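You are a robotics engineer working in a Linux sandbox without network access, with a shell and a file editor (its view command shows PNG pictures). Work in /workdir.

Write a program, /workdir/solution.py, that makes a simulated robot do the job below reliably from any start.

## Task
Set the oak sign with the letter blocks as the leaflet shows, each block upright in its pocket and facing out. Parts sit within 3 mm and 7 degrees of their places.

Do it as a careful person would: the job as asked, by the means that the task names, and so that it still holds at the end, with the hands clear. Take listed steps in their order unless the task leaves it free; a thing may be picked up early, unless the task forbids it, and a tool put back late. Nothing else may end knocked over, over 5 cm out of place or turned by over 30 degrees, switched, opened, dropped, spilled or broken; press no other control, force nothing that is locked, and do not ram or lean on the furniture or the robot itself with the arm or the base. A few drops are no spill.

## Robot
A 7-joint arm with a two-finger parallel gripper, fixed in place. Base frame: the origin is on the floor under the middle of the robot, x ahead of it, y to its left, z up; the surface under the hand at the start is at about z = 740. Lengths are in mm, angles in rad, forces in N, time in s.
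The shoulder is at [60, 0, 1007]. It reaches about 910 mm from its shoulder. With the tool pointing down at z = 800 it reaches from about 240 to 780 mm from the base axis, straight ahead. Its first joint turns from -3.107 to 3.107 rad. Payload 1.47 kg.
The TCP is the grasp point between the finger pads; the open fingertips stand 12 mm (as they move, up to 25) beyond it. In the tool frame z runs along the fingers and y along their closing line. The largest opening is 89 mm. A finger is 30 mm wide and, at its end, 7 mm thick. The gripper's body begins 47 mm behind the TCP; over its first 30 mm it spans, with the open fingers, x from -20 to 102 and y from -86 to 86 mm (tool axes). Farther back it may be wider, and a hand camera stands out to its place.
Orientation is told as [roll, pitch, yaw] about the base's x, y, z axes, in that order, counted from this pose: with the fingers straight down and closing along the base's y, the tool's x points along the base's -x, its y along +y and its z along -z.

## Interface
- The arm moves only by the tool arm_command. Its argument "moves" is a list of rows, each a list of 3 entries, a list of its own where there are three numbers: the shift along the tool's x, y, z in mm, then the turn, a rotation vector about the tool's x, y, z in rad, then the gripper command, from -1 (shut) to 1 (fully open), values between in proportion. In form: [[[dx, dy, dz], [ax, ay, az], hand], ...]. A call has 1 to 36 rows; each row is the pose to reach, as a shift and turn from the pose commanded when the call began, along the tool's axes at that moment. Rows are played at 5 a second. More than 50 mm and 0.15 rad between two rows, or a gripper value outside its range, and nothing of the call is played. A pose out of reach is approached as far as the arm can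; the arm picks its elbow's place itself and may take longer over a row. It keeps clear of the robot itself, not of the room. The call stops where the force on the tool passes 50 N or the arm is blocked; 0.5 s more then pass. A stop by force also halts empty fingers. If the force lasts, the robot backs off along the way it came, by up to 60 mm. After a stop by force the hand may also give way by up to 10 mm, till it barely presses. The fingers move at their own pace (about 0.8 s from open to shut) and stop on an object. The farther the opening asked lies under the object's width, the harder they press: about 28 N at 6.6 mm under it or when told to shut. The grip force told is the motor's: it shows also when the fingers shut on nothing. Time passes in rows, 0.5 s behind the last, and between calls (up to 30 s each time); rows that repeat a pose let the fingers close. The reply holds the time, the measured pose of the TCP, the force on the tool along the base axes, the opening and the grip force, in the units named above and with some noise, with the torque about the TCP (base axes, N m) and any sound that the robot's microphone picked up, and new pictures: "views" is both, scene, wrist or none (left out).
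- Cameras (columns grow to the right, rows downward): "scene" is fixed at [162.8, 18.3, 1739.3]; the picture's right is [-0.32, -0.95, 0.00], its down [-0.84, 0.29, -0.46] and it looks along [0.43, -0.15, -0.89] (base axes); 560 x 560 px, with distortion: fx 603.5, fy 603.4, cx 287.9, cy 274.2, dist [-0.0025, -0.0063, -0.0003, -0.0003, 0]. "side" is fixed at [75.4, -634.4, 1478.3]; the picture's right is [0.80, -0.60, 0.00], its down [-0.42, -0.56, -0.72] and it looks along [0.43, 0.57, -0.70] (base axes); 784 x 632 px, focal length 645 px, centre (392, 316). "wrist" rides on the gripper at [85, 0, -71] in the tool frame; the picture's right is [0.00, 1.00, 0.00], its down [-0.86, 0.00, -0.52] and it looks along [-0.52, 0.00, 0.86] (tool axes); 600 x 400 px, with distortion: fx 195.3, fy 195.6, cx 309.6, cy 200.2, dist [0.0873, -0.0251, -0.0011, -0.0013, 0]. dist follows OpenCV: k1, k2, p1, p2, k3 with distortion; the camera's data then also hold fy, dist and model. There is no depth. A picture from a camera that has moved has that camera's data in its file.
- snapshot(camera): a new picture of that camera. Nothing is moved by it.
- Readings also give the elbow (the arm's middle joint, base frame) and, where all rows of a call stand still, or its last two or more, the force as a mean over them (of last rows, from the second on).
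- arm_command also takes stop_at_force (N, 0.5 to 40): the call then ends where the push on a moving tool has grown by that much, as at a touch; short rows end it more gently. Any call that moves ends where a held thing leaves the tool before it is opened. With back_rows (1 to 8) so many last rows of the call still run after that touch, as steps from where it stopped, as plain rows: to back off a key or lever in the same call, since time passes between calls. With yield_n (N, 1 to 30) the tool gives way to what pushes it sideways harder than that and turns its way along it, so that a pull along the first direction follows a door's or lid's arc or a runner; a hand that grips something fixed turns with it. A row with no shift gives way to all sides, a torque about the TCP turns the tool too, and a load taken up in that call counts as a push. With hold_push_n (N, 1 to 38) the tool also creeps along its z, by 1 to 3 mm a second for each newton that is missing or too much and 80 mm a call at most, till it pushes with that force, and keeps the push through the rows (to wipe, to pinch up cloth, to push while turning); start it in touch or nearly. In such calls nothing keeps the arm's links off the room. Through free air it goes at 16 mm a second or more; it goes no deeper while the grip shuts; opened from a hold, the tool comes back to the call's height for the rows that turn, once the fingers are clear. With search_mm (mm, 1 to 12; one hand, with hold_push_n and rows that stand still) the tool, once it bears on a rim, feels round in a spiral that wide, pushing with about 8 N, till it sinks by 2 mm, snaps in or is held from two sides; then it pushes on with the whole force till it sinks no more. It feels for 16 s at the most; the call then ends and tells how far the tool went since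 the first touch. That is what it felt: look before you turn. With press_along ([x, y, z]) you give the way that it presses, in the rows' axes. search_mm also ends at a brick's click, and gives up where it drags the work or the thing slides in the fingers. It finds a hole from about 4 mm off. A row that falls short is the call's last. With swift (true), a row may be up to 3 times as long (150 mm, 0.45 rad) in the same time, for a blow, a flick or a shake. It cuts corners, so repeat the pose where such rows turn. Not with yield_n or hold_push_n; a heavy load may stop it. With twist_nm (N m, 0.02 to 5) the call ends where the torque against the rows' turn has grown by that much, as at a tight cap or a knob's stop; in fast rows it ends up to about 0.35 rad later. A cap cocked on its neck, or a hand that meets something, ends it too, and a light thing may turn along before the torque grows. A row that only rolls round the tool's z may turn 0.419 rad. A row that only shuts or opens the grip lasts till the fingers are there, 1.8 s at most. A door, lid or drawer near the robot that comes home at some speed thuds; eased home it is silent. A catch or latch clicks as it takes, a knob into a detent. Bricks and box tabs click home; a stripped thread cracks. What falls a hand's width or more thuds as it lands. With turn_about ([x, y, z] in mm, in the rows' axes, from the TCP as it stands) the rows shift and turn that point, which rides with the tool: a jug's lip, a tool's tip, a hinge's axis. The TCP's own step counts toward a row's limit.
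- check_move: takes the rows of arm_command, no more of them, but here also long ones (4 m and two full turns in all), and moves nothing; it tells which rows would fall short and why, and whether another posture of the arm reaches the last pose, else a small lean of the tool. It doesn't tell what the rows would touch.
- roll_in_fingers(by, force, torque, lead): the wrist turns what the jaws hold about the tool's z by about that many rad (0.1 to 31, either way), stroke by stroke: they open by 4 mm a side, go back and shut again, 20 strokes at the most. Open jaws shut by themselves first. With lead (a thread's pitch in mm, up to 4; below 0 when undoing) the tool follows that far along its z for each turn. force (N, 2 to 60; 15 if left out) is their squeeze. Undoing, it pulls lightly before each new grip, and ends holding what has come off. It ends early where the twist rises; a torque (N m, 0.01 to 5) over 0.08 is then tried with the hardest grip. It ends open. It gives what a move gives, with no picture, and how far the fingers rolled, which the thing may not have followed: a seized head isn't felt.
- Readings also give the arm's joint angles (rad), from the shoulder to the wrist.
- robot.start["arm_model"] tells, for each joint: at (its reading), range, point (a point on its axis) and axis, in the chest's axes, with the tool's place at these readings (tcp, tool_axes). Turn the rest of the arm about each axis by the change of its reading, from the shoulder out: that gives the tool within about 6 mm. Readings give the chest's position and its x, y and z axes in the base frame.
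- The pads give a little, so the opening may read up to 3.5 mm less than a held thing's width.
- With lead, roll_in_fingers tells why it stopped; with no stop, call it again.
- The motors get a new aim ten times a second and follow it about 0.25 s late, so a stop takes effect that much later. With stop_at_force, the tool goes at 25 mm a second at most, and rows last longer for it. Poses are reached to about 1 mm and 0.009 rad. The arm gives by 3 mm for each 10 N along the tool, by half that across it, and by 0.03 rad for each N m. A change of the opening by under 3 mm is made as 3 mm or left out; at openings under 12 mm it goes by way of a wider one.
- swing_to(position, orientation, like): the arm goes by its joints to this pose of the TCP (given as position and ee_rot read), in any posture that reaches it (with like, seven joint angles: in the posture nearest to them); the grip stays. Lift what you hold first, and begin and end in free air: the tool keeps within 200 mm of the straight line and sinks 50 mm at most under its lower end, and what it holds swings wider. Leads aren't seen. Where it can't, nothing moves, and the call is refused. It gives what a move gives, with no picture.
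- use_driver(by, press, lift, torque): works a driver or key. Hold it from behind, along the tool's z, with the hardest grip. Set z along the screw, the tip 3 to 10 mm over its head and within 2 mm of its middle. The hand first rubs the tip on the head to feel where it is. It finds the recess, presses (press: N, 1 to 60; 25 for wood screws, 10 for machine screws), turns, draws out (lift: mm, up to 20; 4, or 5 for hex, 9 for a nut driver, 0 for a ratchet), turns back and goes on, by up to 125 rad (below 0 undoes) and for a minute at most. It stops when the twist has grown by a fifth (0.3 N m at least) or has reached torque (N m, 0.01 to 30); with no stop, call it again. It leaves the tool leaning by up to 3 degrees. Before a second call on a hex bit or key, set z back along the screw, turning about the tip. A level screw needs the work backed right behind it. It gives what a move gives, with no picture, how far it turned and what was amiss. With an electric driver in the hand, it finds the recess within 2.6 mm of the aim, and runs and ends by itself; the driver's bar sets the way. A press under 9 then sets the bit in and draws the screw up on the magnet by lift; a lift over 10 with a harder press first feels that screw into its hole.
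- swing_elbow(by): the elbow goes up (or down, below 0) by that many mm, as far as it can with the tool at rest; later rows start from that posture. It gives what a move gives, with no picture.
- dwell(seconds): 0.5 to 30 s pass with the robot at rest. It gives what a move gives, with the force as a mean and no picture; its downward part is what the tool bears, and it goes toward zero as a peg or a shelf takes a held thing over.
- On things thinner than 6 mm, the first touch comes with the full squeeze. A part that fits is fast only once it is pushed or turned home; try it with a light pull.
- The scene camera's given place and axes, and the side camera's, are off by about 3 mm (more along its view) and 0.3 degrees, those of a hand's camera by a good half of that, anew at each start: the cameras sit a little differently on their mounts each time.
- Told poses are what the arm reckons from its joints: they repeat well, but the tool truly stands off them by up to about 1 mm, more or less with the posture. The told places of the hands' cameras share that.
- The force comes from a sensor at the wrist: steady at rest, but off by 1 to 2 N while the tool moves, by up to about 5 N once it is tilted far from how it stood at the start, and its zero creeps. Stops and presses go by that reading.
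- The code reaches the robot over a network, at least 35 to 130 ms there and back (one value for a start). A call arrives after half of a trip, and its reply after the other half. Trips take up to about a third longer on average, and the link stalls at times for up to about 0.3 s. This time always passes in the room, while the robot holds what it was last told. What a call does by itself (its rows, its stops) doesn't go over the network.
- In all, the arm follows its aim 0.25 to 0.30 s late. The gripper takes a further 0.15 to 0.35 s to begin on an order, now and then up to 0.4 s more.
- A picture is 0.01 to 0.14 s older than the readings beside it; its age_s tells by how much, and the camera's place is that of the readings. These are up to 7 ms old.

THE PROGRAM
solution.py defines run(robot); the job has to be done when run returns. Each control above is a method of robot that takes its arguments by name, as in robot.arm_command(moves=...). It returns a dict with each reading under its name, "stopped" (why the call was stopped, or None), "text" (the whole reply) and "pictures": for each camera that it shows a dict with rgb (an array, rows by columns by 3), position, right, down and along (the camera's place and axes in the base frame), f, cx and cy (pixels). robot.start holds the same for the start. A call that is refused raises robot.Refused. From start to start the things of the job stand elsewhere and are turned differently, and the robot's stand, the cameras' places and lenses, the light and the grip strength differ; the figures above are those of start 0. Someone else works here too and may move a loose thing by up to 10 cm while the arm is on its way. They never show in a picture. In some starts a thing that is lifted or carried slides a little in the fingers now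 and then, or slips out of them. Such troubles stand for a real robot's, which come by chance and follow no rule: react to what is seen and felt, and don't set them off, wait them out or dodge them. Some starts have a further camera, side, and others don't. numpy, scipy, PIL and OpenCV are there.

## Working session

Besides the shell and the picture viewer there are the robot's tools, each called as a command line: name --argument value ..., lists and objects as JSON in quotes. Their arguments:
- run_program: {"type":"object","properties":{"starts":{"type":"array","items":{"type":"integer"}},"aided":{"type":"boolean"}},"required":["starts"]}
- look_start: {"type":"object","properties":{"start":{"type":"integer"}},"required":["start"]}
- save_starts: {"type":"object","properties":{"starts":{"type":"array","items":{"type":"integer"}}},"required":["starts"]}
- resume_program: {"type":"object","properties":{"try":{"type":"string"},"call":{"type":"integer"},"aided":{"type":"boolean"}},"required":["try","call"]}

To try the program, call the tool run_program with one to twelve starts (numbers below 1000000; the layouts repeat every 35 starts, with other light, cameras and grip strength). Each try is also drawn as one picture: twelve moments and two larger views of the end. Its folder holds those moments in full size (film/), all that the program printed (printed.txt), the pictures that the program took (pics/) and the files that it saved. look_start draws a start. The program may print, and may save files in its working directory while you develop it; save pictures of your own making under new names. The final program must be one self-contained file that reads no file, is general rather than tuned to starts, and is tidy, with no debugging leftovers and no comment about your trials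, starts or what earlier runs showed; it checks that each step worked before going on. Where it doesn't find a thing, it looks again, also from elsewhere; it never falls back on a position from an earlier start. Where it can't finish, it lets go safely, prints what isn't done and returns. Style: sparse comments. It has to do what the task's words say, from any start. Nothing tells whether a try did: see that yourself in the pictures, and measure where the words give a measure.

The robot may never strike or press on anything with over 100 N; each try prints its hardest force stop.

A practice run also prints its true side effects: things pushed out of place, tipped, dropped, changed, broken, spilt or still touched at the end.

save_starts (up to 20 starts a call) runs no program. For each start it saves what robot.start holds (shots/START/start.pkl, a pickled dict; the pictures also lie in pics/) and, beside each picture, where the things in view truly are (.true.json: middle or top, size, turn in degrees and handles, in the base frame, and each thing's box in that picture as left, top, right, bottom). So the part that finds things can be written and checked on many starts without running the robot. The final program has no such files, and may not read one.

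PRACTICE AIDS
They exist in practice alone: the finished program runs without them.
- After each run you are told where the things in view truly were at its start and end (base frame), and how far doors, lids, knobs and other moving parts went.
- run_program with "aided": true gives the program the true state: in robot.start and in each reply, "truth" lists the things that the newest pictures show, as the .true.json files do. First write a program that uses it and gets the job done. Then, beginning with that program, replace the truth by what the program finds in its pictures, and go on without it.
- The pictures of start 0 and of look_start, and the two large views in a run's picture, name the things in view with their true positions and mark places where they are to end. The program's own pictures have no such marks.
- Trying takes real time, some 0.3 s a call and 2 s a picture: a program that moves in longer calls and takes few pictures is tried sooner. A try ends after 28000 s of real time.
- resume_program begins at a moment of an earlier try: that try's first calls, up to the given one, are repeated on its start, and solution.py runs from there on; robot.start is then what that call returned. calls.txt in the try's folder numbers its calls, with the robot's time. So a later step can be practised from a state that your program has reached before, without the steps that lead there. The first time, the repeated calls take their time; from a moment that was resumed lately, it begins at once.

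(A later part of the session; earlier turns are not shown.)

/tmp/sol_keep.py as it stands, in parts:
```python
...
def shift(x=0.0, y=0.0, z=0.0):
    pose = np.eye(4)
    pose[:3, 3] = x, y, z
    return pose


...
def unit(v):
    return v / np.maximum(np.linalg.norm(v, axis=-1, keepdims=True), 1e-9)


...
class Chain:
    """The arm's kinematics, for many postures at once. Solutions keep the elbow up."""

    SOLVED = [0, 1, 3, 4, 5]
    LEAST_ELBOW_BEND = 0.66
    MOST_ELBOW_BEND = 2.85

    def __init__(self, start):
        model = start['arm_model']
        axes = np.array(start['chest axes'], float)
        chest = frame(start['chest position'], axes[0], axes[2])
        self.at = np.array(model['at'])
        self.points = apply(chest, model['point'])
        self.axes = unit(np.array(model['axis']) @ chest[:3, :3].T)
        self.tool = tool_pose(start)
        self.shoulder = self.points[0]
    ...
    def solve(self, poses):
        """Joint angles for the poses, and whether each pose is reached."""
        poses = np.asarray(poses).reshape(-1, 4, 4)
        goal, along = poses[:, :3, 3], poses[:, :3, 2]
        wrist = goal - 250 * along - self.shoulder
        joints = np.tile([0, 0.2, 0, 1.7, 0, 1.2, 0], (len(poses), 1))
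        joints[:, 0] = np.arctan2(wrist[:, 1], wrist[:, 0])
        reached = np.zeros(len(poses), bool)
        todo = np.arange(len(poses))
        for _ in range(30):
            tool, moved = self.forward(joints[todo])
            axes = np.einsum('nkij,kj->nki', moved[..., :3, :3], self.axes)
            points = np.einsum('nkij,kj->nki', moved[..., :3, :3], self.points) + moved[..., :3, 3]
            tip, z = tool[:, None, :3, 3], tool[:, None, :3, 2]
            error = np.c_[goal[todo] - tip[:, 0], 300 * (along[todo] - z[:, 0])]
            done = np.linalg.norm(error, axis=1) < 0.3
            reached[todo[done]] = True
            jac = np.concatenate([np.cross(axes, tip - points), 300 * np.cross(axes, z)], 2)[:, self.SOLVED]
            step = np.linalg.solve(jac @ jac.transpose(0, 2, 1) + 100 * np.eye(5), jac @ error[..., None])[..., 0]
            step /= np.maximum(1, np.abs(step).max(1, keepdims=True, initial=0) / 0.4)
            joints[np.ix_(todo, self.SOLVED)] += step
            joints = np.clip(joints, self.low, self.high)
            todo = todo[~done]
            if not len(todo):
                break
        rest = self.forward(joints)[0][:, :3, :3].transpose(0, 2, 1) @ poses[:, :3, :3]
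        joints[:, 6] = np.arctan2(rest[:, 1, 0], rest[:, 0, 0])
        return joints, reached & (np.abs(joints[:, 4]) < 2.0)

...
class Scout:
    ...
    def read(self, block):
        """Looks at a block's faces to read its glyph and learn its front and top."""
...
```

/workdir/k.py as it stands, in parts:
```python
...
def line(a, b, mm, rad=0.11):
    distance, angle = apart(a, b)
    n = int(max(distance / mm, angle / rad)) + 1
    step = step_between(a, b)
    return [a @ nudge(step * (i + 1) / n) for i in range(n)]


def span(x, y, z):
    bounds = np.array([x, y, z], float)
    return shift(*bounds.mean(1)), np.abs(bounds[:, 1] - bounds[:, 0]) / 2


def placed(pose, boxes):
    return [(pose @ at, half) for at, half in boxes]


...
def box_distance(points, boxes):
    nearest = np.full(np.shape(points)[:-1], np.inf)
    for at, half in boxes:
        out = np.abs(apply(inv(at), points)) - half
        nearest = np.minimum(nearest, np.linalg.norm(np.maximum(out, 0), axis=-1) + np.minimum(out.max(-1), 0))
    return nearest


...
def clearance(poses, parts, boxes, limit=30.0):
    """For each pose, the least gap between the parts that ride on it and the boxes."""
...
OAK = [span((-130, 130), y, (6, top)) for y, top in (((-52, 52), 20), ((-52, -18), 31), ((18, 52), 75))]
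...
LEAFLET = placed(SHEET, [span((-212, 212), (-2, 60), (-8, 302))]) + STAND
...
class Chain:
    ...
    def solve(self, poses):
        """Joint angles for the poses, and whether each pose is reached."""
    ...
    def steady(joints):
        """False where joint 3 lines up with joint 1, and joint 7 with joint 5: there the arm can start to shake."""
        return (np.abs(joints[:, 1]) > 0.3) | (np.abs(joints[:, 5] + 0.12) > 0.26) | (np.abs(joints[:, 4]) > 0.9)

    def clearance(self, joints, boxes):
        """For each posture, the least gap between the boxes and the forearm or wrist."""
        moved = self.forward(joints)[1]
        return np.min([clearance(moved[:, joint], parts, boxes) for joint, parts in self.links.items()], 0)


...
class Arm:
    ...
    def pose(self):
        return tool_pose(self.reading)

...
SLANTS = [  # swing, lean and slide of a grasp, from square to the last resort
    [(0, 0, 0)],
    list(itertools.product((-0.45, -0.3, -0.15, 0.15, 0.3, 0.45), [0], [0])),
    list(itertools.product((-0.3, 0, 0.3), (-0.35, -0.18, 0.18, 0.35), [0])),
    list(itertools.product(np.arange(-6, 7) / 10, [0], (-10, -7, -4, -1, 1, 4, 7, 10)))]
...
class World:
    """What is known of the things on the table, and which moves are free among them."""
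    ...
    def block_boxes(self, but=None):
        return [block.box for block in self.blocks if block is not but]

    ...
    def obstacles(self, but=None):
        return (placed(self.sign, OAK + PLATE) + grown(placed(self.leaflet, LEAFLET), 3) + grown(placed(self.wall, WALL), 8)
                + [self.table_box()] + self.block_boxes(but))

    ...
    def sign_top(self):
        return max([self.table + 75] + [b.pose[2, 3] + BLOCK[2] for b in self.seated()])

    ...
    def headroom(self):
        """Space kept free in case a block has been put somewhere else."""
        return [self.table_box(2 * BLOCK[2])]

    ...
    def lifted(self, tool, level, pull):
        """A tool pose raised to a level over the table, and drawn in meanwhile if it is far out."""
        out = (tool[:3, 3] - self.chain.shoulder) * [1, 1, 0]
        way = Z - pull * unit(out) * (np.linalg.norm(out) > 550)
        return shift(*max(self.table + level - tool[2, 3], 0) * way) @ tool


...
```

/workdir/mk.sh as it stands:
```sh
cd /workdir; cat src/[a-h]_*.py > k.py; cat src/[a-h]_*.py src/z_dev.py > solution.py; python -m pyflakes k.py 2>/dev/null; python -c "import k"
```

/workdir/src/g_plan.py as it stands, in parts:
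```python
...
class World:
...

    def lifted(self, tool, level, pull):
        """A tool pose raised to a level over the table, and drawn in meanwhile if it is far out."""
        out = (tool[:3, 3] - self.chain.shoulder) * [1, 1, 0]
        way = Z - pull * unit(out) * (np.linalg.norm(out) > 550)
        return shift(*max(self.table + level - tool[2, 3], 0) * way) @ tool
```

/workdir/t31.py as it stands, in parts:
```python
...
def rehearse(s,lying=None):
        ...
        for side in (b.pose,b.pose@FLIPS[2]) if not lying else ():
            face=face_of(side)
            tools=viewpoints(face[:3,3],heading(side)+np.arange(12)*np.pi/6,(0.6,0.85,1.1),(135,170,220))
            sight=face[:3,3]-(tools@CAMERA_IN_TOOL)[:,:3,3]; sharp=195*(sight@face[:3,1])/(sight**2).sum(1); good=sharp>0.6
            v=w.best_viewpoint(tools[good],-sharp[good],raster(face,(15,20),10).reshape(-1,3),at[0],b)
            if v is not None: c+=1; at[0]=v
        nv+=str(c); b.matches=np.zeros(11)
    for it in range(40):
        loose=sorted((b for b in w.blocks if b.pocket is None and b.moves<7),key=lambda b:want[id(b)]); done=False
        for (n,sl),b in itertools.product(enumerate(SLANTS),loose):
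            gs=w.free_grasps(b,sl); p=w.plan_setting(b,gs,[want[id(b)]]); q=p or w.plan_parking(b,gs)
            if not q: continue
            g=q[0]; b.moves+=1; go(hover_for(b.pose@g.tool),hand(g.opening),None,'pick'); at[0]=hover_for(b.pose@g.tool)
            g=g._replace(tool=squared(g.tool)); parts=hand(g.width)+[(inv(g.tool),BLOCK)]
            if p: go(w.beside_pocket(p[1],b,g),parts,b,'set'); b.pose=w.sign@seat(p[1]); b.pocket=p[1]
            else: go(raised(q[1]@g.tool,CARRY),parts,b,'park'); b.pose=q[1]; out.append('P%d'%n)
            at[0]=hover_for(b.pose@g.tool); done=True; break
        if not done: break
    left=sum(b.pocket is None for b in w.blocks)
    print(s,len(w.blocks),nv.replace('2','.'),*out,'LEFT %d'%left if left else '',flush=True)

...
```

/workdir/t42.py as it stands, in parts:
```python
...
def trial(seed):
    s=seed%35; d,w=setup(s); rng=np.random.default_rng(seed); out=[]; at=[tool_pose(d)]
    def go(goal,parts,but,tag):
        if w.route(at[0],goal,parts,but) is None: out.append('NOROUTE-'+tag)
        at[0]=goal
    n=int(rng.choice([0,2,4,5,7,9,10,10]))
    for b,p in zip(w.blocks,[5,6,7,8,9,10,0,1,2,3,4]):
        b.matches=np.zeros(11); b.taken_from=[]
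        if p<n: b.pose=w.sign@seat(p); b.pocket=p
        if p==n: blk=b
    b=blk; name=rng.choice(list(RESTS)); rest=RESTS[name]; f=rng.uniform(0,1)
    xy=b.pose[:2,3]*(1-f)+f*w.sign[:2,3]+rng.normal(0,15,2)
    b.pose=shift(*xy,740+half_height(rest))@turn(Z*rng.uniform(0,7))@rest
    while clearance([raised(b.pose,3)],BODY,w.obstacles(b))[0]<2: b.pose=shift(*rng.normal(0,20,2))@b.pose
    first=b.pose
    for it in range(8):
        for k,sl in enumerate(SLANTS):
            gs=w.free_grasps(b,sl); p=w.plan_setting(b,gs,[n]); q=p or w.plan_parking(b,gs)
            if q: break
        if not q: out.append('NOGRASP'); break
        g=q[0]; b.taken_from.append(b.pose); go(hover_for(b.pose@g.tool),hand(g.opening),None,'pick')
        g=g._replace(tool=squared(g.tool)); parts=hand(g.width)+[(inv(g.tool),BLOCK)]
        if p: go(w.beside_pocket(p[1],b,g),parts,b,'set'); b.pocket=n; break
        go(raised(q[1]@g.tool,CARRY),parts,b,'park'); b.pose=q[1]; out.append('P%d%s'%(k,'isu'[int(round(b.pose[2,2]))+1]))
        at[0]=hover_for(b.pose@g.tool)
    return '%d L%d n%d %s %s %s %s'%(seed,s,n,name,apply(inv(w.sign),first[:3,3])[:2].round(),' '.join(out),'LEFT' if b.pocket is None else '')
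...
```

```bash
cd /workdir && cat > t43.py <<'E'
import sys; sys.argv=['','new']
from t42 import *
np.set_printoptions(precision=2,suppress=True,linewidth=170)
R=World.route
def route(self,start,goal,parts,but):
    r=R(self,start,goal,parts,but)
    if r is None:
        boxes=self.obstacles(but)
        print('start',start[:3,3],start[:3,2],self.chain.solve(start),'\ngoal',goal[:3,3],goal[:3,2],self.chain.solve(goal), clearance([start,goal],parts,boxes))
        near_sign = placed(self.sign, [span((-235, 235), (-160, 160), (0, self.sign_top() - self.table))])
        for level in (0, 105, 120, 135, 150, 170, 200, 250, 330):
            ends=[self.lifted(p,level,0) for p in (start,goal)]
            q,ok=self.chain.solve(ends)
            print(level,ok,self.chain.steady(q),clearance(ends,parts,boxes+self.headroom()+near_sign),self.chain.clearance(q,boxes),[clearance(line(a,b,10),parts,boxes).min() for a,b in zip((start,goal),ends)],q[0],q[1])
    return r
World.route=route
for s in (43,332): print(trial(s))
F=World.free_grasps
def fg(self,b,sl):
    if sl is SLANTS[0]: print(b.pose[:3,3],'leaflet',box_distance(b.pose[:3,3],placed(self.leaflet,LEAFLET)),'sign',box_distance(b.pose[:3,3],placed(self.sign,OAK)),'blocks',box_distance(b.pose[:3,3],self.block_boxes(b)),'reach',np.linalg.norm((b.pose[:3,3]-self.chain.shoulder)[:2]))
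    return F(self,b,sl)
World.free_grasps=fg
for s in (210,265): print(trial(s))
E
python t43.py; cat runs/023_start7011/printed.txt; python - <<'E'
import cv2,glob,numpy as np
f=sorted(glob.glob('/workdir/runs/023_start7011/pics/*_wrist.png'))
print(len(f))
ims=[]
for x in f[24:]:
    i=cv2.resize(cv2.imread(x),(210,140)); cv2.putText(i,x.split('/')[-1][:3],(3,15),0,.5,(0,0,255),1); ims.append(i)
while len(ims)%9: ims.append(ims[0]*0)
cv2.imwrite('/workdir/v/b.png',np.vstack([np.hstack(ims[i:i+9]) for i in range(0,len(ims),9)]))
E
```

```text
start [595.23 106.77 818.25] [-0.66  0.4  -0.64] (array([[-0.01,  1.2 ,  0.  ,  0.71,  0.44,  1.99, -2.58]]), array([ True])) 
goal [565. 125. 834.] [ 0.  0. -1.] (array([[ 0.24,  0.34,  0.  ,  2.01,  0.  ,  0.79, -2.36]]), array([ True])) [10.2  23.45]
0 [ True  True] [ True  True] [-45.51 -24.39] [30. 30.] [np.float64(10.198498001351837), np.float64(23.44727071205605)] [-0.01  1.2   0.    0.71  0.44  1.99 -2.58] [ 0.24  0.34  0.    2.01  0.    0.79 -2.36]
105 [ True  True] [ True  True] [-32.27 -19.55] [30. 30.] [np.float64(15.929598402397701), np.float64(28.947270712055992)] [-0.01  1.17  0.    0.69  0.45  2.04 -2.56] [ 0.24  0.32  0.    2.01  0.    0.82 -2.36]
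120 [ True  True] [ True  True] [-17.27 -14.55] [30. 30.] [np.float64(15.565521042712888), np.float64(30.0)] [-0.01  1.16  0.    0.66  0.46  2.07 -2.55] [ 0.24  0.29  0.    1.99  0.    0.86 -2.36]
135 [False  True] [ True  True] [-2.27  0.45] [30. 30.] [np.float64(16.277986203097385), np.float64(30.0)] [-0.01  1.15  0.    0.66  0.47  2.1  -2.54] [ 0.24  0.27  0.    1.98  0.    0.9  -2.36]
150 [False  True] [ True  True] [12.73 15.45] [30. 30.] [np.float64(15.96334090311943), np.float64(30.0)] [-0.01  1.15  0.    0.66  0.48  2.14 -2.53] [ 0.24  0.25  0.    1.96  0.    0.93 -2.36]
170 [False  True] [ True  True] [30. 30.] [30. 30.] [np.float64(16.09594752325495), np.float64(30.0)] [-0.02  1.15  0.    0.66  0.49  2.19 -2.53] [ 0.24  0.22  0.    1.93  0.    0.99 -2.36]
200 [False  True] [ True  True] [30. 30.] [30. 30.] [np.float64(16.218353634149295), np.float64(30.0)] [-0.03  1.15  0.    0.66  0.53  2.27 -2.51] [ 0.24  0.19  0.    1.89  0.    1.07 -2.36]
250 [False  True] [ True  True] [30. 30.] [30. 30.] [np.float64(16.331692625718077), np.float64(30.0)] [-0.05  1.2   0.    0.66  0.66  2.43 -2.44] [ 0.24  0.15  0.    1.79  0.    1.2  -2.36]
330 [False  True] [ True  True] [30. 30.] [ 0.63 30.  ] [np.float64(16.42236381897318), np.float64(30.0)] [-0.12  1.33  0.    0.66  1.09  2.59 -2.25] [ 0.24  0.14  0.    1.57  0.    1.43 -2.36]
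43 L8 n7 s2 [-43. -88.] P0u NOROUTE-pick 
start [455.36 181.78 814.82] [ 0.79  0.36 -0.5 ] (array([[ 0.43,  0.58,  0.  ,  2.84, -0.  , -1.33,  0.  ]]), array([ True])) 
goal [495. 200. 834.] [ 0.  0. -1.] (array([[ 0.43,  0.22,  0.  ,  2.18,  0.  ,  0.74, -1.57]]), array([ True])) [19.84 23.45]
0 [ True  True] [ True  True] [-1.79 -5.55] [30. 30.] [np.float64(19.844402437746258), np.float64(23.44727071205605)] [ 0.43  0.58  0.    2.84 -0.   -1.33  0.  ] [ 0.43  0.22  0.    2.18  0.    0.74 -1.57]
105 [False  True] [ True  True] [12.14  5.45] [30. 30.] [np.float64(23.616925449808623), np.float64(28.947270712055992)] [ 0.43  0.41  0.    2.85 -0.   -1.22  0.  ] [ 0.43  0.2   0.    2.17  0.    0.77 -1.57]
120 [False  True] [ True  True] [19.73 20.45] [30. 30.] [np.float64(24.36242049249238), np.float64(30.0)] [ 0.43  0.33  0.    2.85 -0.   -1.16  0.  ] [ 0.43  0.17  0.    2.16  0.    0.81 -1.57]
135 [False  True] [ True  True] [30. 30.] [30. 30.] [np.float64(24.142986509062172), np.float64(30.0)] [ 0.43  0.23  0.    2.85 -0.   -1.09  0.  ] [ 0.43  0.15  0.    2.14  0.    0.85 -1.57]
150 [False  True] [ True  True] [30. 30.] [30. 30.] [np.float64(24.543163278332816), np.float64(30.0)] [ 0.43  0.14  0.    2.85 -0.   -1.01  0.  ] [ 0.43  0.12  0.    2.13  0.    0.89 -1.57]
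170 [False  True] [ True  True] [30. 30.] [30. 30.] [np.float64(24.60341087361296), np.float64(30.0)] [ 0.43  0.01  0.    2.85 -0.   -0.91  0.  ] [ 0.43  0.09  0.    2.1   0.    0.95 -1.57]
200 [False  True] [ True  True] [30. 30.] [30. 30.] [np.float64(24.659024038486958), np.float64(30.0)] [ 0.43 -0.18  0.    2.85 -0.   -0.74  0.  ] [ 0.43  0.06  0.    2.05  0.    1.03 -1.57]
250 [False  True] [ True  True] [30. 30.] [30. 30.] [np.float64(24.71051770966653), np.float64(30.0)] [ 0.43 -0.42  0.    2.85 -0.   -0.47  0.  ] [ 0.43  0.02  0.    1.95  0.    1.17 -1.57]
330 [False  True] [ True  True] [30. 30.] [30. 30.] [np.float64(24.751712646610248), np.float64(30.0)] [ 0.43 -0.65  0.    2.85  0.   -0.12 -0.  ] [ 0.43  0.    0.    1.75  0.    1.4  -1.57]
332 L17 n5 up [-57. -92.] P0u NOROUTE-pick 
[ 674.98 -179.58  763.  ] leaflet 64.77174310386333 sign 28.155859636332707 blocks 15.712055595933096 reach 640.8868102100729
210 L0 n4 inv [105.  80.] NOGRASP LEFT
[827.22 301.78 749.  ] leaflet 36.28749000444736 sign 241.79361799473153 blocks 320.4628015158363 reach 824.4688367405031
265 L20 n9 down [319. 203.] NOGRASP LEFT
Looking again: no free way
102
```

View /workdir/v/b.png

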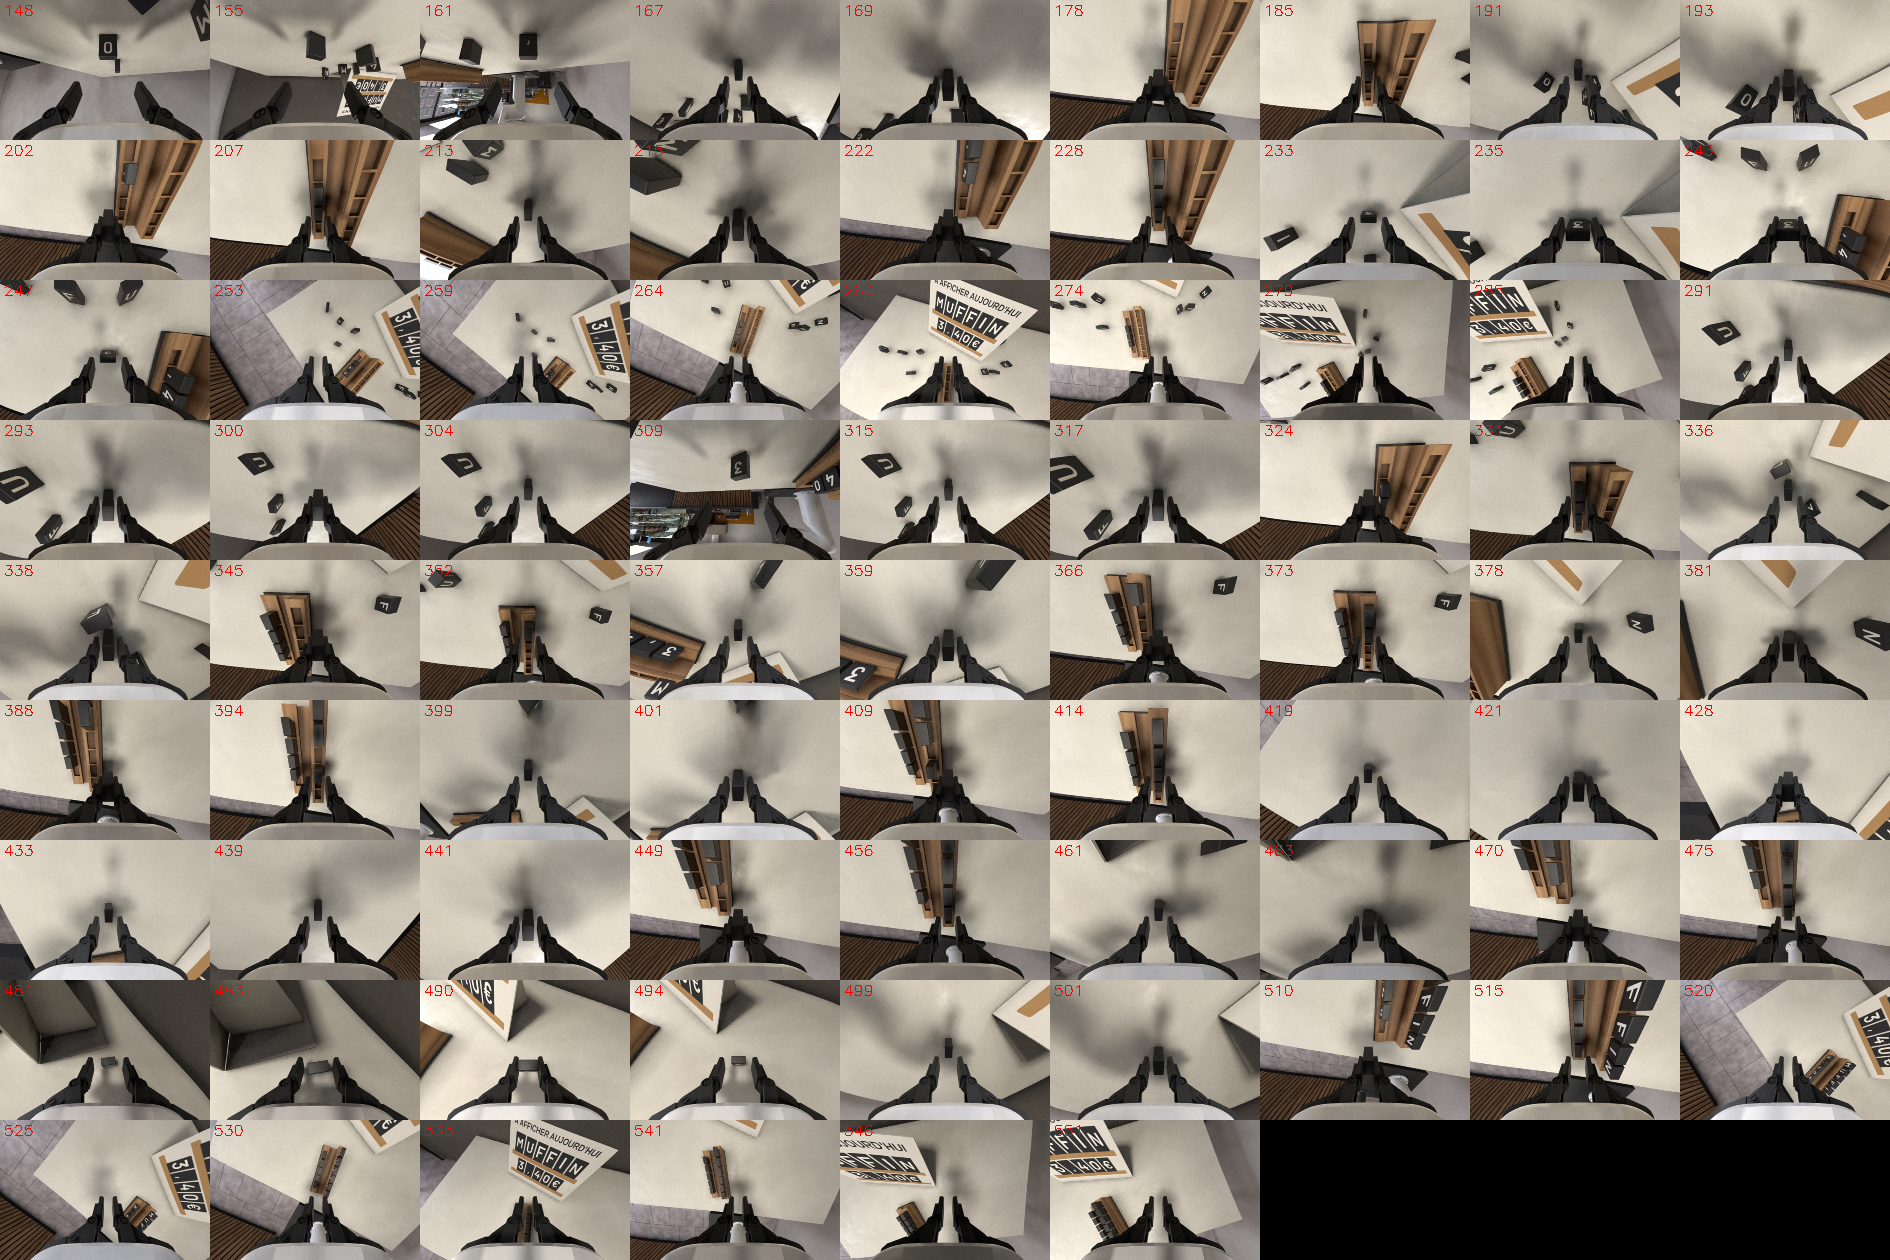

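```bash
cd /workdir && python - <<'E'
p='src/g_plan.py'; s=open(p).read()
old=s[s.index("    def lifted(self"):]
new='''    def lifted(self, tool, level, pull):
        """A tool pose raised to a level over the table, and drawn meanwhile towards the middle of the arm's reach."""
        out = (tool[:3, 3] - self.chain.shoulder) * [1, 1, 0]
        tip, wrist = np.linalg.norm([out[:2], out[:2] - Chain.WRIST_TO_TOOL * tool[:2, 2]], axis=1)
        inward = 1 if max(tip, wrist) > 550 else -1 if wrist < 280 else 0
        return shift(*max(self.table + level - tool[2, 3], 0) * (Z - pull * inward * unit(out))) @ tool


'''
s=s.replace(old,new); open(p,'w').write(s)
p='src/c_kin.py'; s=open(p).read()
s=s.replace("    MOST_ELBOW_BEND = 2.85\n","    MOST_ELBOW_BEND = 2.85\n    WRIST_TO_TOOL = 250.0\n").replace("goal - 250 * along","goal - self.WRIST_TO_TOOL * along")
open(p,'w').write(s)
s=open('t31.py').read().replace("b.moves<7","len(b.taken_from)<7").replace("b.moves+=1","b.taken_from.append(b.pose)")
open('t31.py','w').write(s)
E
sh mk.sh; cp /tmp/sol_keep.py solution.py; python t42.py new "[43,332]"; (python t42.py new "range(350,1050)" > r42_new2.txt; f=r42_new2.txt; grep -E "LEFT|NOROUTE" $f; awk '{n=gsub(/ P[0-3]/,"&"); c[n]++} END{for(k in c) print k,c[k]}' $f | sort -n | tr '\n' ';'; echo; export OMP_NUM_THREADS=1; python t31.py new 0 $(seq 0 17) > /tmp/a1 & python t31.py new 0 $(seq 18 34) > /tmp/a2; wait; cat /tmp/a1 /tmp/a2; python t31.py new 100 2 19)
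```

```text
43 L8 n7 s2 [-43. -88.] P0u 
332 L17 n5 up [-57. -92.] P0u 
Still running in the background as job /tmp/bash_jobs.1000/e28569371588 (pid 2339).
```

```bash
cat /tmp/bash_jobs.1000/e28569371588/stdout /tmp/bash_jobs.1000/e28569371588/stderr
```

```text
43 L8 n7 s2 [-43. -88.] P0u 
332 L17 n5 up [-57. -92.] P0u 
682 L17 n10 s1 [181. 242.] NOGRASP LEFT
711 L11 n4 s2 [-427.  276.] NOGRASP LEFT
903 L28 n10 up [-141.   76.] NOROUTE-park P0u 
0 96;1 273;2 287;3 42;4 2;
0 11 ........... 
1 11 ....1.1.... P0 
2 11 ....1...... 
3 11 ..........1 
4 11 .1......... 
5 11 ........... 
6 11 .......1... 
7 11 1.......... P0 
8 11 .....111..1 P0 P0 
9 11 ...1...1... P0 
10 11 .1.....1..1 
11 11 ......1...1 P0 P0 P1 
12 11 .11........ 
13 11 1..1..1.... P0 
14 11 ......1.... P0 P0 P0 
15 11 .....1..... 
16 11 ........... P0 P0 P0 P0 
17 11 .......1... P0 
18 11 ........... 
19 11 ........... 
20 11 .1..11.1..1 P0 P0 P0 P0 
21 11 ...1....... P0 
22 11 .....1..... P0 
23 11 ........... 
24 11 ........... 
25 11 ......1...1 P0 
26 11 .....1..... 
27 11 1..1......1 P0 P0 
28 11 ......1..11 P0 P0 
29 11 .1.......1. P0 P0 P0 P0 
30 11 .....1.1... 
31 11 .1......111 P0 P0 
32 11 ........... 
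33 11 ..1...11.1. P0 P0 
34 11 ....1.....1 P0 P1 
2 11 00000000000 P0 P0 P0 P0 P0 P0 P0 P0 P0 
19 11 00000000000 P0 P0 P0 P0 P0 
```

```bash
cd /workdir && sh mk.sh && cp k.py solution.py && grep -c "DEV ONLY" solution.py; grep -nE "open\(|pickle|truth" solution.py; awk 'length>130' solution.py | wc -l; diff final_b.py solution.py | grep -c '^>'
```

```text
0
0
35
```

run_program --starts '[7019,14001,14010,14016,14029,14031,14027,14034,14020,14011,14008,14024]'

```text
start 7019: the program ran to its end; ended at 802 s after 459 calls; force stops 0; side effects: none; picture: runs/024_start7019/film.png
truly, at the start (base frame, mm): oak sign base middle [457.0, 151.0, 777.0], turned 5.0 degrees; letter block middle [716.0, -77.0, 763.0], turned 179.0 degrees; letter block middle [512.0, 467.0, 763.0], turned -138.0 degrees; letter block middle [427.0, 312.0, 763.0], turned 20.0 degrees; letter block middle [580.0, -108.0, 763.0], turned -70.0 degrees; letter block middle [517.0, 617.0, 763.0], turned 44.0 degrees; letter block middle [487.0, -192.0, 763.0], turned 172.0 degrees; letter block middle [662.0, 321.0, 763.0], turned -111.0 degrees; letter block middle [647.0, 244.0, 763.0], turned 8.0 degrees; letter block middle [688.0, 164.0, 763.0], turned -21.0 degrees; letter block middle [726.0, 66.0, 763.0], turned 51.0 degrees; letter block middle [640.0, -134.0, 763.0], turned 94.0 degrees
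truly, at the end (base frame, mm): oak sign base middle [457.0, 151.0, 777.0], turned 5.0 degrees; letter block middle [357.0, 179.0, 827.0], turned 5.0 degrees; letter block middle [396.0, 182.0, 827.0], turned 5.0 degrees; letter block middle [473.0, 188.0, 827.0], turned 4.0 degrees; letter block middle [434.0, 185.0, 827.0], turned 5.0 degrees; letter block middle [512.0, 192.0, 827.0], turned 5.0 degrees; letter block middle [551.0, 195.0, 827.0], turned 5.0 degrees; letter block middle [382.0, 111.0, 783.0], turned 5.0 degrees; letter block middle [420.0, 114.0, 783.0], turned 5.0 degrees; letter block middle [460.0, 117.0, 783.0], turned 5.0 degrees; letter block middle [499.0, 120.0, 783.0], turned 5.0 degrees; letter block middle [538.0, 124.0, 783.0], turned 5.0 degrees
Looking again: a block slipped out of the fingers

start 14001: the program ran to its end; ended at 853 s after 486 calls; force stops 0; side effects: none; picture: runs/024_start14001/film.png
truly, at the start (base frame, mm): oak sign base middle [558.0, 61.0, 777.0], turned 131.0 degrees; letter block middle [537.0, -353.0, 763.0], turned -161.0 degrees; letter block middle [542.0, 411.0, 763.0], turned -178.0 degrees; letter block middle [601.0, 252.0, 763.0], turned -147.0 degrees; letter block middle [343.0, -63.0, 763.0], turned -45.0 degrees; letter block middle [804.0, 270.0, 763.0], turned -85.0 degrees; letter block middle [496.0, -213.0, 763.0], turned 168.0 degrees; letter block middle [706.0, 256.0, 763.0], turned 122.0 degrees; letter block middle [570.0, -283.0, 763.0], turned -37.0 degrees; letter block middle [450.0, 251.0, 763.0], turned 65.0 degrees; letter block middle [563.0, -133.0, 763.0], turned 42.0 degrees; letter block middle [706.0, -404.0, 763.0], turned -36.0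 degrees
truly, at the end (base frame, mm): oak sign base middle [558.0, 61.0, 777.0], turned 131.0 degrees; letter block middle [596.0, -36.0, 827.0], turned 132.0 degrees; letter block middle [570.0, -7.0, 827.0], turned 132.0 degrees; letter block middle [544.0, 22.0, 827.0], turned 131.0 degrees; letter block middle [518.0, 52.0, 827.0], turned 132.0 degrees; letter block middle [492.0, 81.0, 827.0], turned 131.0 degrees; letter block middle [467.0, 110.0, 827.0], turned 131.0 degrees; letter block middle [635.0, 24.0, 783.0], turned 132.0 degrees; letter block middle [609.0, 54.0, 783.0], turned 132.0 degrees; letter block middle [584.0, 83.0, 783.0], turned 131.0 degrees; letter block middle [558.0, 113.0, 783.0], turned 132.0 degrees; letter block middle [532.0, 142.0, 783.0], turned 131.0 degrees
Looking again: a block slipped out of the fingers

start 14010: the program ran to its end; ended at 1246 s after 728 calls; force stops 0; side effects: none; picture: runs/024_start14010/film.png
truly, at the start (base frame, mm): oak sign base middle [533.0, 35.0, 777.0], turned 2.0 degrees; letter block middle [533.0, -274.0, 763.0], turned -151.0 degrees; letter block middle [778.0, 250.0, 763.0], turned 64.0 degrees; letter block middle [526.0, 502.0, 763.0], turned -5.0 degrees; letter block middle [712.0, -186.0, 763.0], turned 24.0 degrees; letter block middle [617.0, 453.0, 763.0], turned 40.0 degrees; letter block middle [675.0, -114.0, 763.0], turned -167.0 degrees; letter block middle [573.0, 334.0, 763.0], turned 157.0 degrees; letter block middle [773.0, 99.0, 763.0], turned -59.0 degrees; letter block middle [684.0, 145.0, 763.0], turned 98.0 degrees; letter block middle [740.0, 30.0, 763.0], turned 146.0 degrees; letter block middle [788.0, -27.0, 763.0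], turned -132.0 degrees
truly, at the end (base frame, mm): oak sign base middle [533.0, 34.0, 777.0], turned 2.0 degrees; letter block middle [435.0, 68.0, 827.0], turned 2.0 degrees; letter block middle [474.0, 69.0, 827.0], turned 2.0 degrees; letter block middle [513.0, 70.0, 827.0], turned 2.0 degrees; letter block middle [551.0, 70.0, 827.0], turned 2.0 degrees; letter block middle [591.0, 72.0, 827.0], turned 1.0 degrees; letter block middle [630.0, 73.0, 827.0], turned 1.0 degrees; letter block middle [457.0, -1.0, 783.0], turned 2.0 degrees; letter block middle [495.0, 0.0, 783.0], turned 2.0 degrees; letter block middle [535.0, 0.0, 783.0], turned 2.0 degrees; letter block middle [574.0, 1.0, 783.0], turned 2.0 degrees; letter block middle [612.0, 3.0, 783.0], turned 1.0 degrees
Looking again: a block slipped out of the fingers
Looking again: a block slipped out of the fingers
Looking again: a block would not go into its pocket
Looking again: a block slipped out of the fingers
Looking again: a block would not go into its pocket

start 14016: the program ran to its end; ended at 841 s after 477 calls; force stops 0; side effects: none; picture: runs/024_start14016/film.png
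truly, at the start (base frame, mm): oak sign base middle [577.0, -3.0, 777.0], turned 1.0 degrees; letter block middle [696.0, -137.0, 763.0], turned 168.0 degrees; letter block middle [463.0, 143.0, 763.0], turned -49.0 degrees; letter block middle [502.0, 377.0, 763.0], turned -141.0 degrees; letter block middle [524.0, -296.0, 763.0], turned 137.0 degrees; letter block middle [716.0, 273.0, 763.0], turned 15.0 degrees; letter block middle [549.0, -103.0, 763.0], turned 44.0 degrees; letter block middle [620.0, 164.0, 763.0], turned 174.0 degrees; letter block middle [426.0, -324.0, 763.0], turned -163.0 degrees; letter block middle [562.0, -205.0, 763.0], turned -37.0 degrees; letter block middle [614.0, -445.0, 763.0], turned 136.0 degrees; letter block middle [427.0, -466.0, 763.0], turned 35.0 degrees
truly, at the end (base frame, mm): oak sign base middle [577.0, -3.0, 777.0], turned 1.0 degrees; letter block middle [479.0, 32.0, 827.0], turned 1.0 degrees; letter block middle [518.0, 32.0, 827.0], turned 1.0 degrees; letter block middle [596.0, 33.0, 827.0], turned 1.0 degrees; letter block middle [557.0, 32.0, 827.0], turned 1.0 degrees; letter block middle [635.0, 34.0, 827.0], turned 1.0 degrees; letter block middle [673.0, 34.0, 827.0], turned 0.0 degrees; letter block middle [499.0, -39.0, 783.0], turned 1.0 degrees; letter block middle [539.0, -37.0, 783.0], turned 1.0 degrees; letter block middle [578.0, -37.0, 783.0], turned 1.0 degrees; letter block middle [616.0, -36.0, 783.0], turned 1.0 degrees; letter block middle [656.0, -36.0, 783.0], turned 1.0 degrees

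start 14029: the program ran to its end; ended at 949 s after 535 calls; force stops 0; side effects: none; picture: runs/024_start14029/film.png
truly, at the start (base frame, mm): oak sign base middle [594.0, -18.0, 777.0], turned 176.0 degrees; letter block middle [759.0, -152.0, 763.0], turned 35.0 degrees; letter block middle [732.0, 157.0, 763.0], turned 127.0 degrees; letter block middle [560.0, 319.0, 763.0], turned 6.0 degrees; letter block middle [631.0, -183.0, 763.0], turned -97.0 degrees; letter block middle [759.0, 232.0, 763.0], turned 33.0 degrees; letter block middle [544.0, -389.0, 763.0], turned 24.0 degrees; letter block middle [472.0, 157.0, 763.0], turned 80.0 degrees; letter block middle [771.0, -103.0, 763.0], turned -27.0 degrees; letter block middle [633.0, 157.0, 763.0], turned 125.0 degrees; letter block middle [829.0, -234.0, 763.0], turned 96.0 degrees; letter block middle [698.0, -334.0, 763.0], turned -19.0 degrees
truly, at the end (base frame, mm): oak sign base middle [594.0, -18.0, 777.0], turned 176.0 degrees; letter block middle [688.0, -61.0, 827.0], turned 176.0 degrees; letter block middle [649.0, -58.0, 827.0], turned 176.0 degrees; letter block middle [611.0, -55.0, 827.0], turned 176.0 degrees; letter block middle [572.0, -52.0, 827.0], turned 175.0 degrees; letter block middle [533.0, -49.0, 827.0], turned 175.0 degrees; letter block middle [493.0, -47.0, 827.0], turned 175.0 degrees; letter block middle [674.0, 10.0, 783.0], turned 176.0 degrees; letter block middle [635.0, 13.0, 783.0], turned 176.0 degrees; letter block middle [596.0, 16.0, 783.0], turned 176.0 degrees; letter block middle [558.0, 19.0, 783.0], turned 176.0 degrees; letter block middle [519.0, 22.0, 783.0], turned 176.0 degrees
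Looking again: a block is not where it was

start 14031: the program ran to its end; ended at 829 s after 460 calls; force stops 0; side effects: none; picture: runs/024_start14031/film.png
truly, at the start (base frame, mm): oak sign base middle [548.0, 107.0, 777.0], turned -1.0 degrees; letter block middle [673.0, 214.0, 763.0], turned 24.0 degrees; letter block middle [773.0, 346.0, 763.0], turned 99.0 degrees; letter block middle [490.0, 231.0, 763.0], turned -43.0 degrees; letter block middle [613.0, -182.0, 763.0], turned -122.0 degrees; letter block middle [560.0, 299.0, 763.0], turned 104.0 degrees; letter block middle [666.0, -157.0, 763.0], turned 125.0 degrees; letter block middle [540.0, 410.0, 763.0], turned 177.0 degrees; letter block middle [533.0, -16.0, 763.0], turned 3.0 degrees; letter block middle [687.0, 328.0, 763.0], turned 103.0 degrees; letter block middle [748.0, 80.0, 763.0], turned -52.0 degrees; letter block middle [879.0, -166.0, 763.0], turned 165.0 degrees
truly, at the end (base frame, mm): oak sign base middle [547.0, 106.0, 777.0], turned -1.0 degrees; letter block middle [450.0, 144.0, 827.0], turned -1.0 degrees; letter block middle [489.0, 144.0, 827.0], turned -1.0 degrees; letter block middle [528.0, 143.0, 827.0], turned -1.0 degrees; letter block middle [567.0, 142.0, 827.0], turned -2.0 degrees; letter block middle [606.0, 141.0, 827.0], turned -1.0 degrees; letter block middle [645.0, 140.0, 827.0], turned 0.0 degrees; letter block middle [469.0, 73.0, 783.0], turned -1.0 degrees; letter block middle [507.0, 73.0, 783.0], turned -1.0 degrees; letter block middle [547.0, 72.0, 783.0], turned -1.0 degrees; letter block middle [586.0, 72.0, 783.0], turned -1.0 degrees; letter block middle [625.0, 71.0, 783.0], turned -1.0 degrees

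start 14027: the program ran to its end; ended at 746 s after 422 calls; force stops 0; side effects: none; picture: runs/024_start14027/film.png
truly, at the start (base frame, mm): oak sign base middle [587.0, -116.0, 777.0], turned 174.0 degrees; letter block middle [731.0, -406.0, 763.0], turned 20.0 degrees; letter block middle [760.0, 7.0, 763.0], turned 153.0 degrees; letter block middle [711.0, 76.0, 763.0], turned -5.0 degrees; letter block middle [592.0, -495.0, 763.0], turned -152.0 degrees; letter block middle [532.0, 135.0, 763.0], turned 165.0 degrees; letter block middle [442.0, -248.0, 763.0], turned -1.0 degrees; letter block middle [678.0, 218.0, 763.0], turned 4.0 degrees; letter block middle [562.0, -238.0, 763.0], turned -81.0 degrees; letter block middle [628.0, 49.0, 763.0], turned 44.0 degrees; letter block middle [563.0, -345.0, 763.0], turned 140.0 degrees; letter block middle [619.0, -390.0, 763.0], turned -123.0 degrees
truly, at the end (base frame, mm): oak sign base middle [587.0, -116.0, 777.0], turned 173.0 degrees; letter block middle [679.0, -163.0, 827.0], turned 173.0 degrees; letter block middle [641.0, -158.0, 827.0], turned 174.0 degrees; letter block middle [564.0, -150.0, 827.0], turned 173.0 degrees; letter block middle [602.0, -154.0, 827.0], turned 174.0 degrees; letter block middle [525.0, -145.0, 827.0], turned 174.0 degrees; letter block middle [486.0, -141.0, 827.0], turned 173.0 degrees; letter block middle [669.0, -91.0, 783.0], turned 174.0 degrees; letter block middle [630.0, -86.0, 783.0], turned 173.0 degrees; letter block middle [590.0, -82.0, 783.0], turned 173.0 degrees; letter block middle [552.0, -77.0, 783.0], turned 173.0 degrees; letter block middle [513.0, -73.0, 783.0], turned 173.0 degrees

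start 14034: the program ran to its end; ended at 823 s after 479 calls; force stops 0; side effects: none; picture: runs/024_start14034/film.png
truly, at the start (base frame, mm): oak sign base middle [519.0, 30.0, 777.0], turned -4.0 degrees; letter block middle [525.0, -326.0, 763.0], turned 3.0 degrees; letter block middle [722.0, 56.0, 763.0], turned -9.0 degrees; letter block middle [571.0, 190.0, 763.0], turned 123.0 degrees; letter block middle [603.0, -345.0, 763.0], turned 140.0 degrees; letter block middle [716.0, 336.0, 763.0], turned -104.0 degrees; letter block middle [614.0, -132.0, 763.0], turned -94.0 degrees; letter block middle [436.0, 157.0, 763.0], turned -60.0 degrees; letter block middle [426.0, -139.0, 763.0], turned 125.0 degrees; letter block middle [658.0, 304.0, 763.0], turned -171.0 degrees; letter block middle [724.0, -4.0, 763.0], turned -16.0 degrees; letter block middle [813.0, -280.0, 763.0], turned -103.0 degrees
truly, at the end (base frame, mm): oak sign base middle [518.0, 28.0, 777.0], turned -5.0 degrees; letter block middle [424.0, 72.0, 827.0], turned -6.0 degrees; letter block middle [463.0, 69.0, 827.0], turned -4.0 degrees; letter block middle [541.0, 63.0, 827.0], turned -5.0 degrees; letter block middle [502.0, 66.0, 827.0], turned -4.0 degrees; letter block middle [579.0, 60.0, 827.0], turned -5.0 degrees; letter block middle [618.0, 56.0, 827.0], turned -5.0 degrees; letter block middle [437.0, 1.0, 783.0], turned -4.0 degrees; letter block middle [477.0, -2.0, 783.0], turned -4.0 degrees; letter block middle [515.0, -5.0, 783.0], turned -4.0 degrees; letter block middle [554.0, -8.0, 783.0], turned -5.0 degrees; letter block middle [593.0, -11.0, 783.0], turned -5.0 degrees
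Looking again: a block slipped out of the fingers

start 14020: the program ran to its end; ended at 766 s after 473 calls; force stops 0; side effects: none; picture: runs/024_start14020/film.png
truly, at the start (base frame, mm): oak sign base middle [587.0, 10.0, 777.0], turned 18.0 degrees; letter block middle [704.0, -221.0, 763.0], turned 20.0 degrees; letter block middle [597.0, 462.0, 763.0], turned -79.0 degrees; letter block middle [711.0, 175.0, 763.0], turned 38.0 degrees; letter block middle [644.0, -322.0, 763.0], turned 62.0 degrees; letter block middle [830.0, 305.0, 763.0], turned 83.0 degrees; letter block middle [739.0, -120.0, 763.0], turned -77.0 degrees; letter block middle [771.0, 102.0, 763.0], turned -21.0 degrees; letter block middle [645.0, -420.0, 763.0], turned 54.0 degrees; letter block middle [662.0, 307.0, 763.0], turned -158.0 degrees; letter block middle [596.0, -172.0, 763.0], turned -119.0 degrees; letter block middle [836.0, -290.0, 763.0], turned 140.0 degrees
truly, at the end (base frame, mm): oak sign base middle [587.0, 10.0, 777.0], turned 18.0 degrees; letter block middle [483.0, 15.0, 827.0], turned 18.0 degrees; letter block middle [520.0, 26.0, 827.0], turned 18.0 degrees; letter block middle [558.0, 38.0, 827.0], turned 18.0 degrees; letter block middle [595.0, 50.0, 827.0], turned 18.0 degrees; letter block middle [632.0, 63.0, 827.0], turned 18.0 degrees; letter block middle [668.0, 75.0, 827.0], turned 18.0 degrees; letter block middle [523.0, -46.0, 783.0], turned 18.0 degrees; letter block middle [561.0, -34.0, 783.0], turned 18.0 degrees; letter block middle [598.0, -22.0, 783.0], turned 18.0 degrees; letter block middle [635.0, -10.0, 783.0], turned 18.0 degrees; letter block middle [672.0, 2.0, 783.0], turned 18.0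 degrees

start 14011: the program ran to its end; ended at 1025 s after 575 calls; force stops 0; side effects: none; picture: runs/024_start14011/film.png
truly, at the start (base frame, mm): oak sign base middle [426.0, 167.0, 777.0], turned -167.0 degrees; letter block middle [603.0, -96.0, 763.0], turned -87.0 degrees; letter block middle [579.0, 363.0, 763.0], turned -47.0 degrees; letter block middle [539.0, 463.0, 763.0], turned -80.0 degrees; letter block middle [587.0, -47.0, 763.0], turned -153.0 degrees; letter block middle [523.0, 579.0, 763.0], turned 52.0 degrees; letter block middle [670.0, -155.0, 763.0], turned -127.0 degrees; letter block middle [684.0, 443.0, 763.0], turned 125.0 degrees; letter block middle [454.0, -232.0, 763.0], turned 69.0 degrees; letter block middle [532.0, -29.0, 763.0], turned -60.0 degrees; letter block middle [476.0, -106.0, 763.0], turned 155.0 degrees; letter block middle [810.0, -118.0, 763.0], turned -21.0 degrees
truly, at the end (base frame, mm): oak sign base middle [426.0, 167.0, 777.0], turned -167.0 degrees; letter block middle [529.0, 154.0, 827.0], turned -167.0 degrees; letter block middle [491.0, 146.0, 827.0], turned -167.0 degrees; letter block middle [453.0, 136.0, 827.0], turned -167.0 degrees; letter block middle [415.0, 128.0, 827.0], turned -167.0 degrees; letter block middle [377.0, 119.0, 827.0], turned -167.0 degrees; letter block middle [339.0, 111.0, 827.0], turned -167.0 degrees; letter block middle [495.0, 218.0, 783.0], turned -167.0 degrees; letter block middle [456.0, 210.0, 783.0], turned -167.0 degrees; letter block middle [419.0, 201.0, 783.0], turned -167.0 degrees; letter block middle [381.0, 192.0, 783.0], turned -167.0 degrees; letter block middle [343.0, 183.0, 783.0], turned -167.0 degrees
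Looking again: a block slipped out of the fingers
Looking again: a block slipped out of the fingers

start 14008: the program ran to its end; ended at 863 s after 476 calls; force stops 0; side effects: none; picture: runs/024_start14008/film.png
truly, at the start (base frame, mm): oak sign base middle [558.0, -44.0, 777.0], turned 177.0 degrees; letter block middle [398.0, -266.0, 763.0], turned 63.0 degrees; letter block middle [694.0, 76.0, 763.0], turned 57.0 degrees; letter block middle [617.0, 60.0, 763.0], turned -148.0 degrees; letter block middle [525.0, -462.0, 763.0], turned -76.0 degrees; letter block middle [435.0, 277.0, 763.0], turned 117.0 degrees; letter block middle [645.0, -371.0, 763.0], turned 32.0 degrees; letter block middle [722.0, 309.0, 763.0], turned 75.0 degrees; letter block middle [788.0, -367.0, 763.0], turned 116.0 degrees; letter block middle [617.0, 340.0, 763.0], turned 87.0 degrees; letter block middle [565.0, -182.0, 763.0], turned 54.0 degrees; letter block middle [781.0, -418.0, 763.0], turned 162.0 degrees
truly, at the end (base frame, mm): oak sign base middle [557.0, -44.0, 777.0], turned 177.0 degrees; letter block middle [653.0, -85.0, 827.0], turned 177.0 degrees; letter block middle [614.0, -83.0, 827.0], turned 177.0 degrees; letter block middle [536.0, -79.0, 827.0], turned 177.0 degrees; letter block middle [575.0, -81.0, 827.0], turned 178.0 degrees; letter block middle [496.0, -77.0, 827.0], turned 177.0 degrees; letter block middle [458.0, -75.0, 827.0], turned 177.0 degrees; letter block middle [637.0, -14.0, 783.0], turned 177.0 degrees; letter block middle [598.0, -12.0, 783.0], turned 178.0 degrees; letter block middle [559.0, -10.0, 783.0], turned 179.0 degrees; letter block middle [521.0, -8.0, 783.0], turned 177.0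 degrees; letter block middle [482.0, -6.0, 783.0], turned 177.0 degrees

start 14024: the program ran to its end; ended at 734 s after 414 calls; force stops 0; side effects: none; picture: runs/024_start14024/film.png
truly, at the start (base frame, mm): oak sign base middle [567.0, 63.0, 777.0], turned 98.0 degrees; letter block middle [683.0, 20.0, 763.0], turned 113.0 degrees; letter block middle [486.0, 271.0, 763.0], turned -131.0 degrees; letter block middle [455.0, 496.0, 763.0], turned 179.0 degrees; letter block middle [428.0, 110.0, 763.0], turned -51.0 degrees; letter block middle [639.0, 382.0, 763.0], turned -122.0 degrees; letter block middle [403.0, -15.0, 763.0], turned -144.0 degrees; letter block middle [566.0, 469.0, 763.0], turned -170.0 degrees; letter block middle [565.0, -280.0, 763.0], turned 11.0 degrees; letter block middle [728.0, 134.0, 763.0], turned -153.0 degrees; letter block middle [694.0, -75.0, 763.0], turned 55.0 degrees; letter block middle [482.0, -125.0, 763.0], turned -82.0 degrees
truly, at the end (base frame, mm): oak sign base middle [567.0, 63.0, 777.0], turned 98.0 degrees; letter block middle [545.0, -39.0, 827.0], turned 98.0 degrees; letter block middle [540.0, 0.0, 827.0], turned 98.0 degrees; letter block middle [534.0, 39.0, 827.0], turned 98.0 degrees; letter block middle [528.0, 77.0, 827.0], turned 98.0 degrees; letter block middle [523.0, 115.0, 827.0], turned 97.0 degrees; letter block middle [518.0, 154.0, 827.0], turned 98.0 degrees; letter block middle [612.0, -10.0, 783.0], turned 98.0 degrees; letter block middle [606.0, 29.0, 783.0], turned 98.0 degrees; letter block middle [601.0, 68.0, 783.0], turned 98.0 degrees; letter block middle [595.0, 106.0, 783.0], turned 98.0 degrees; letter block middle [589.0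, 145.0, 783.0], turned 98.0 degrees
```

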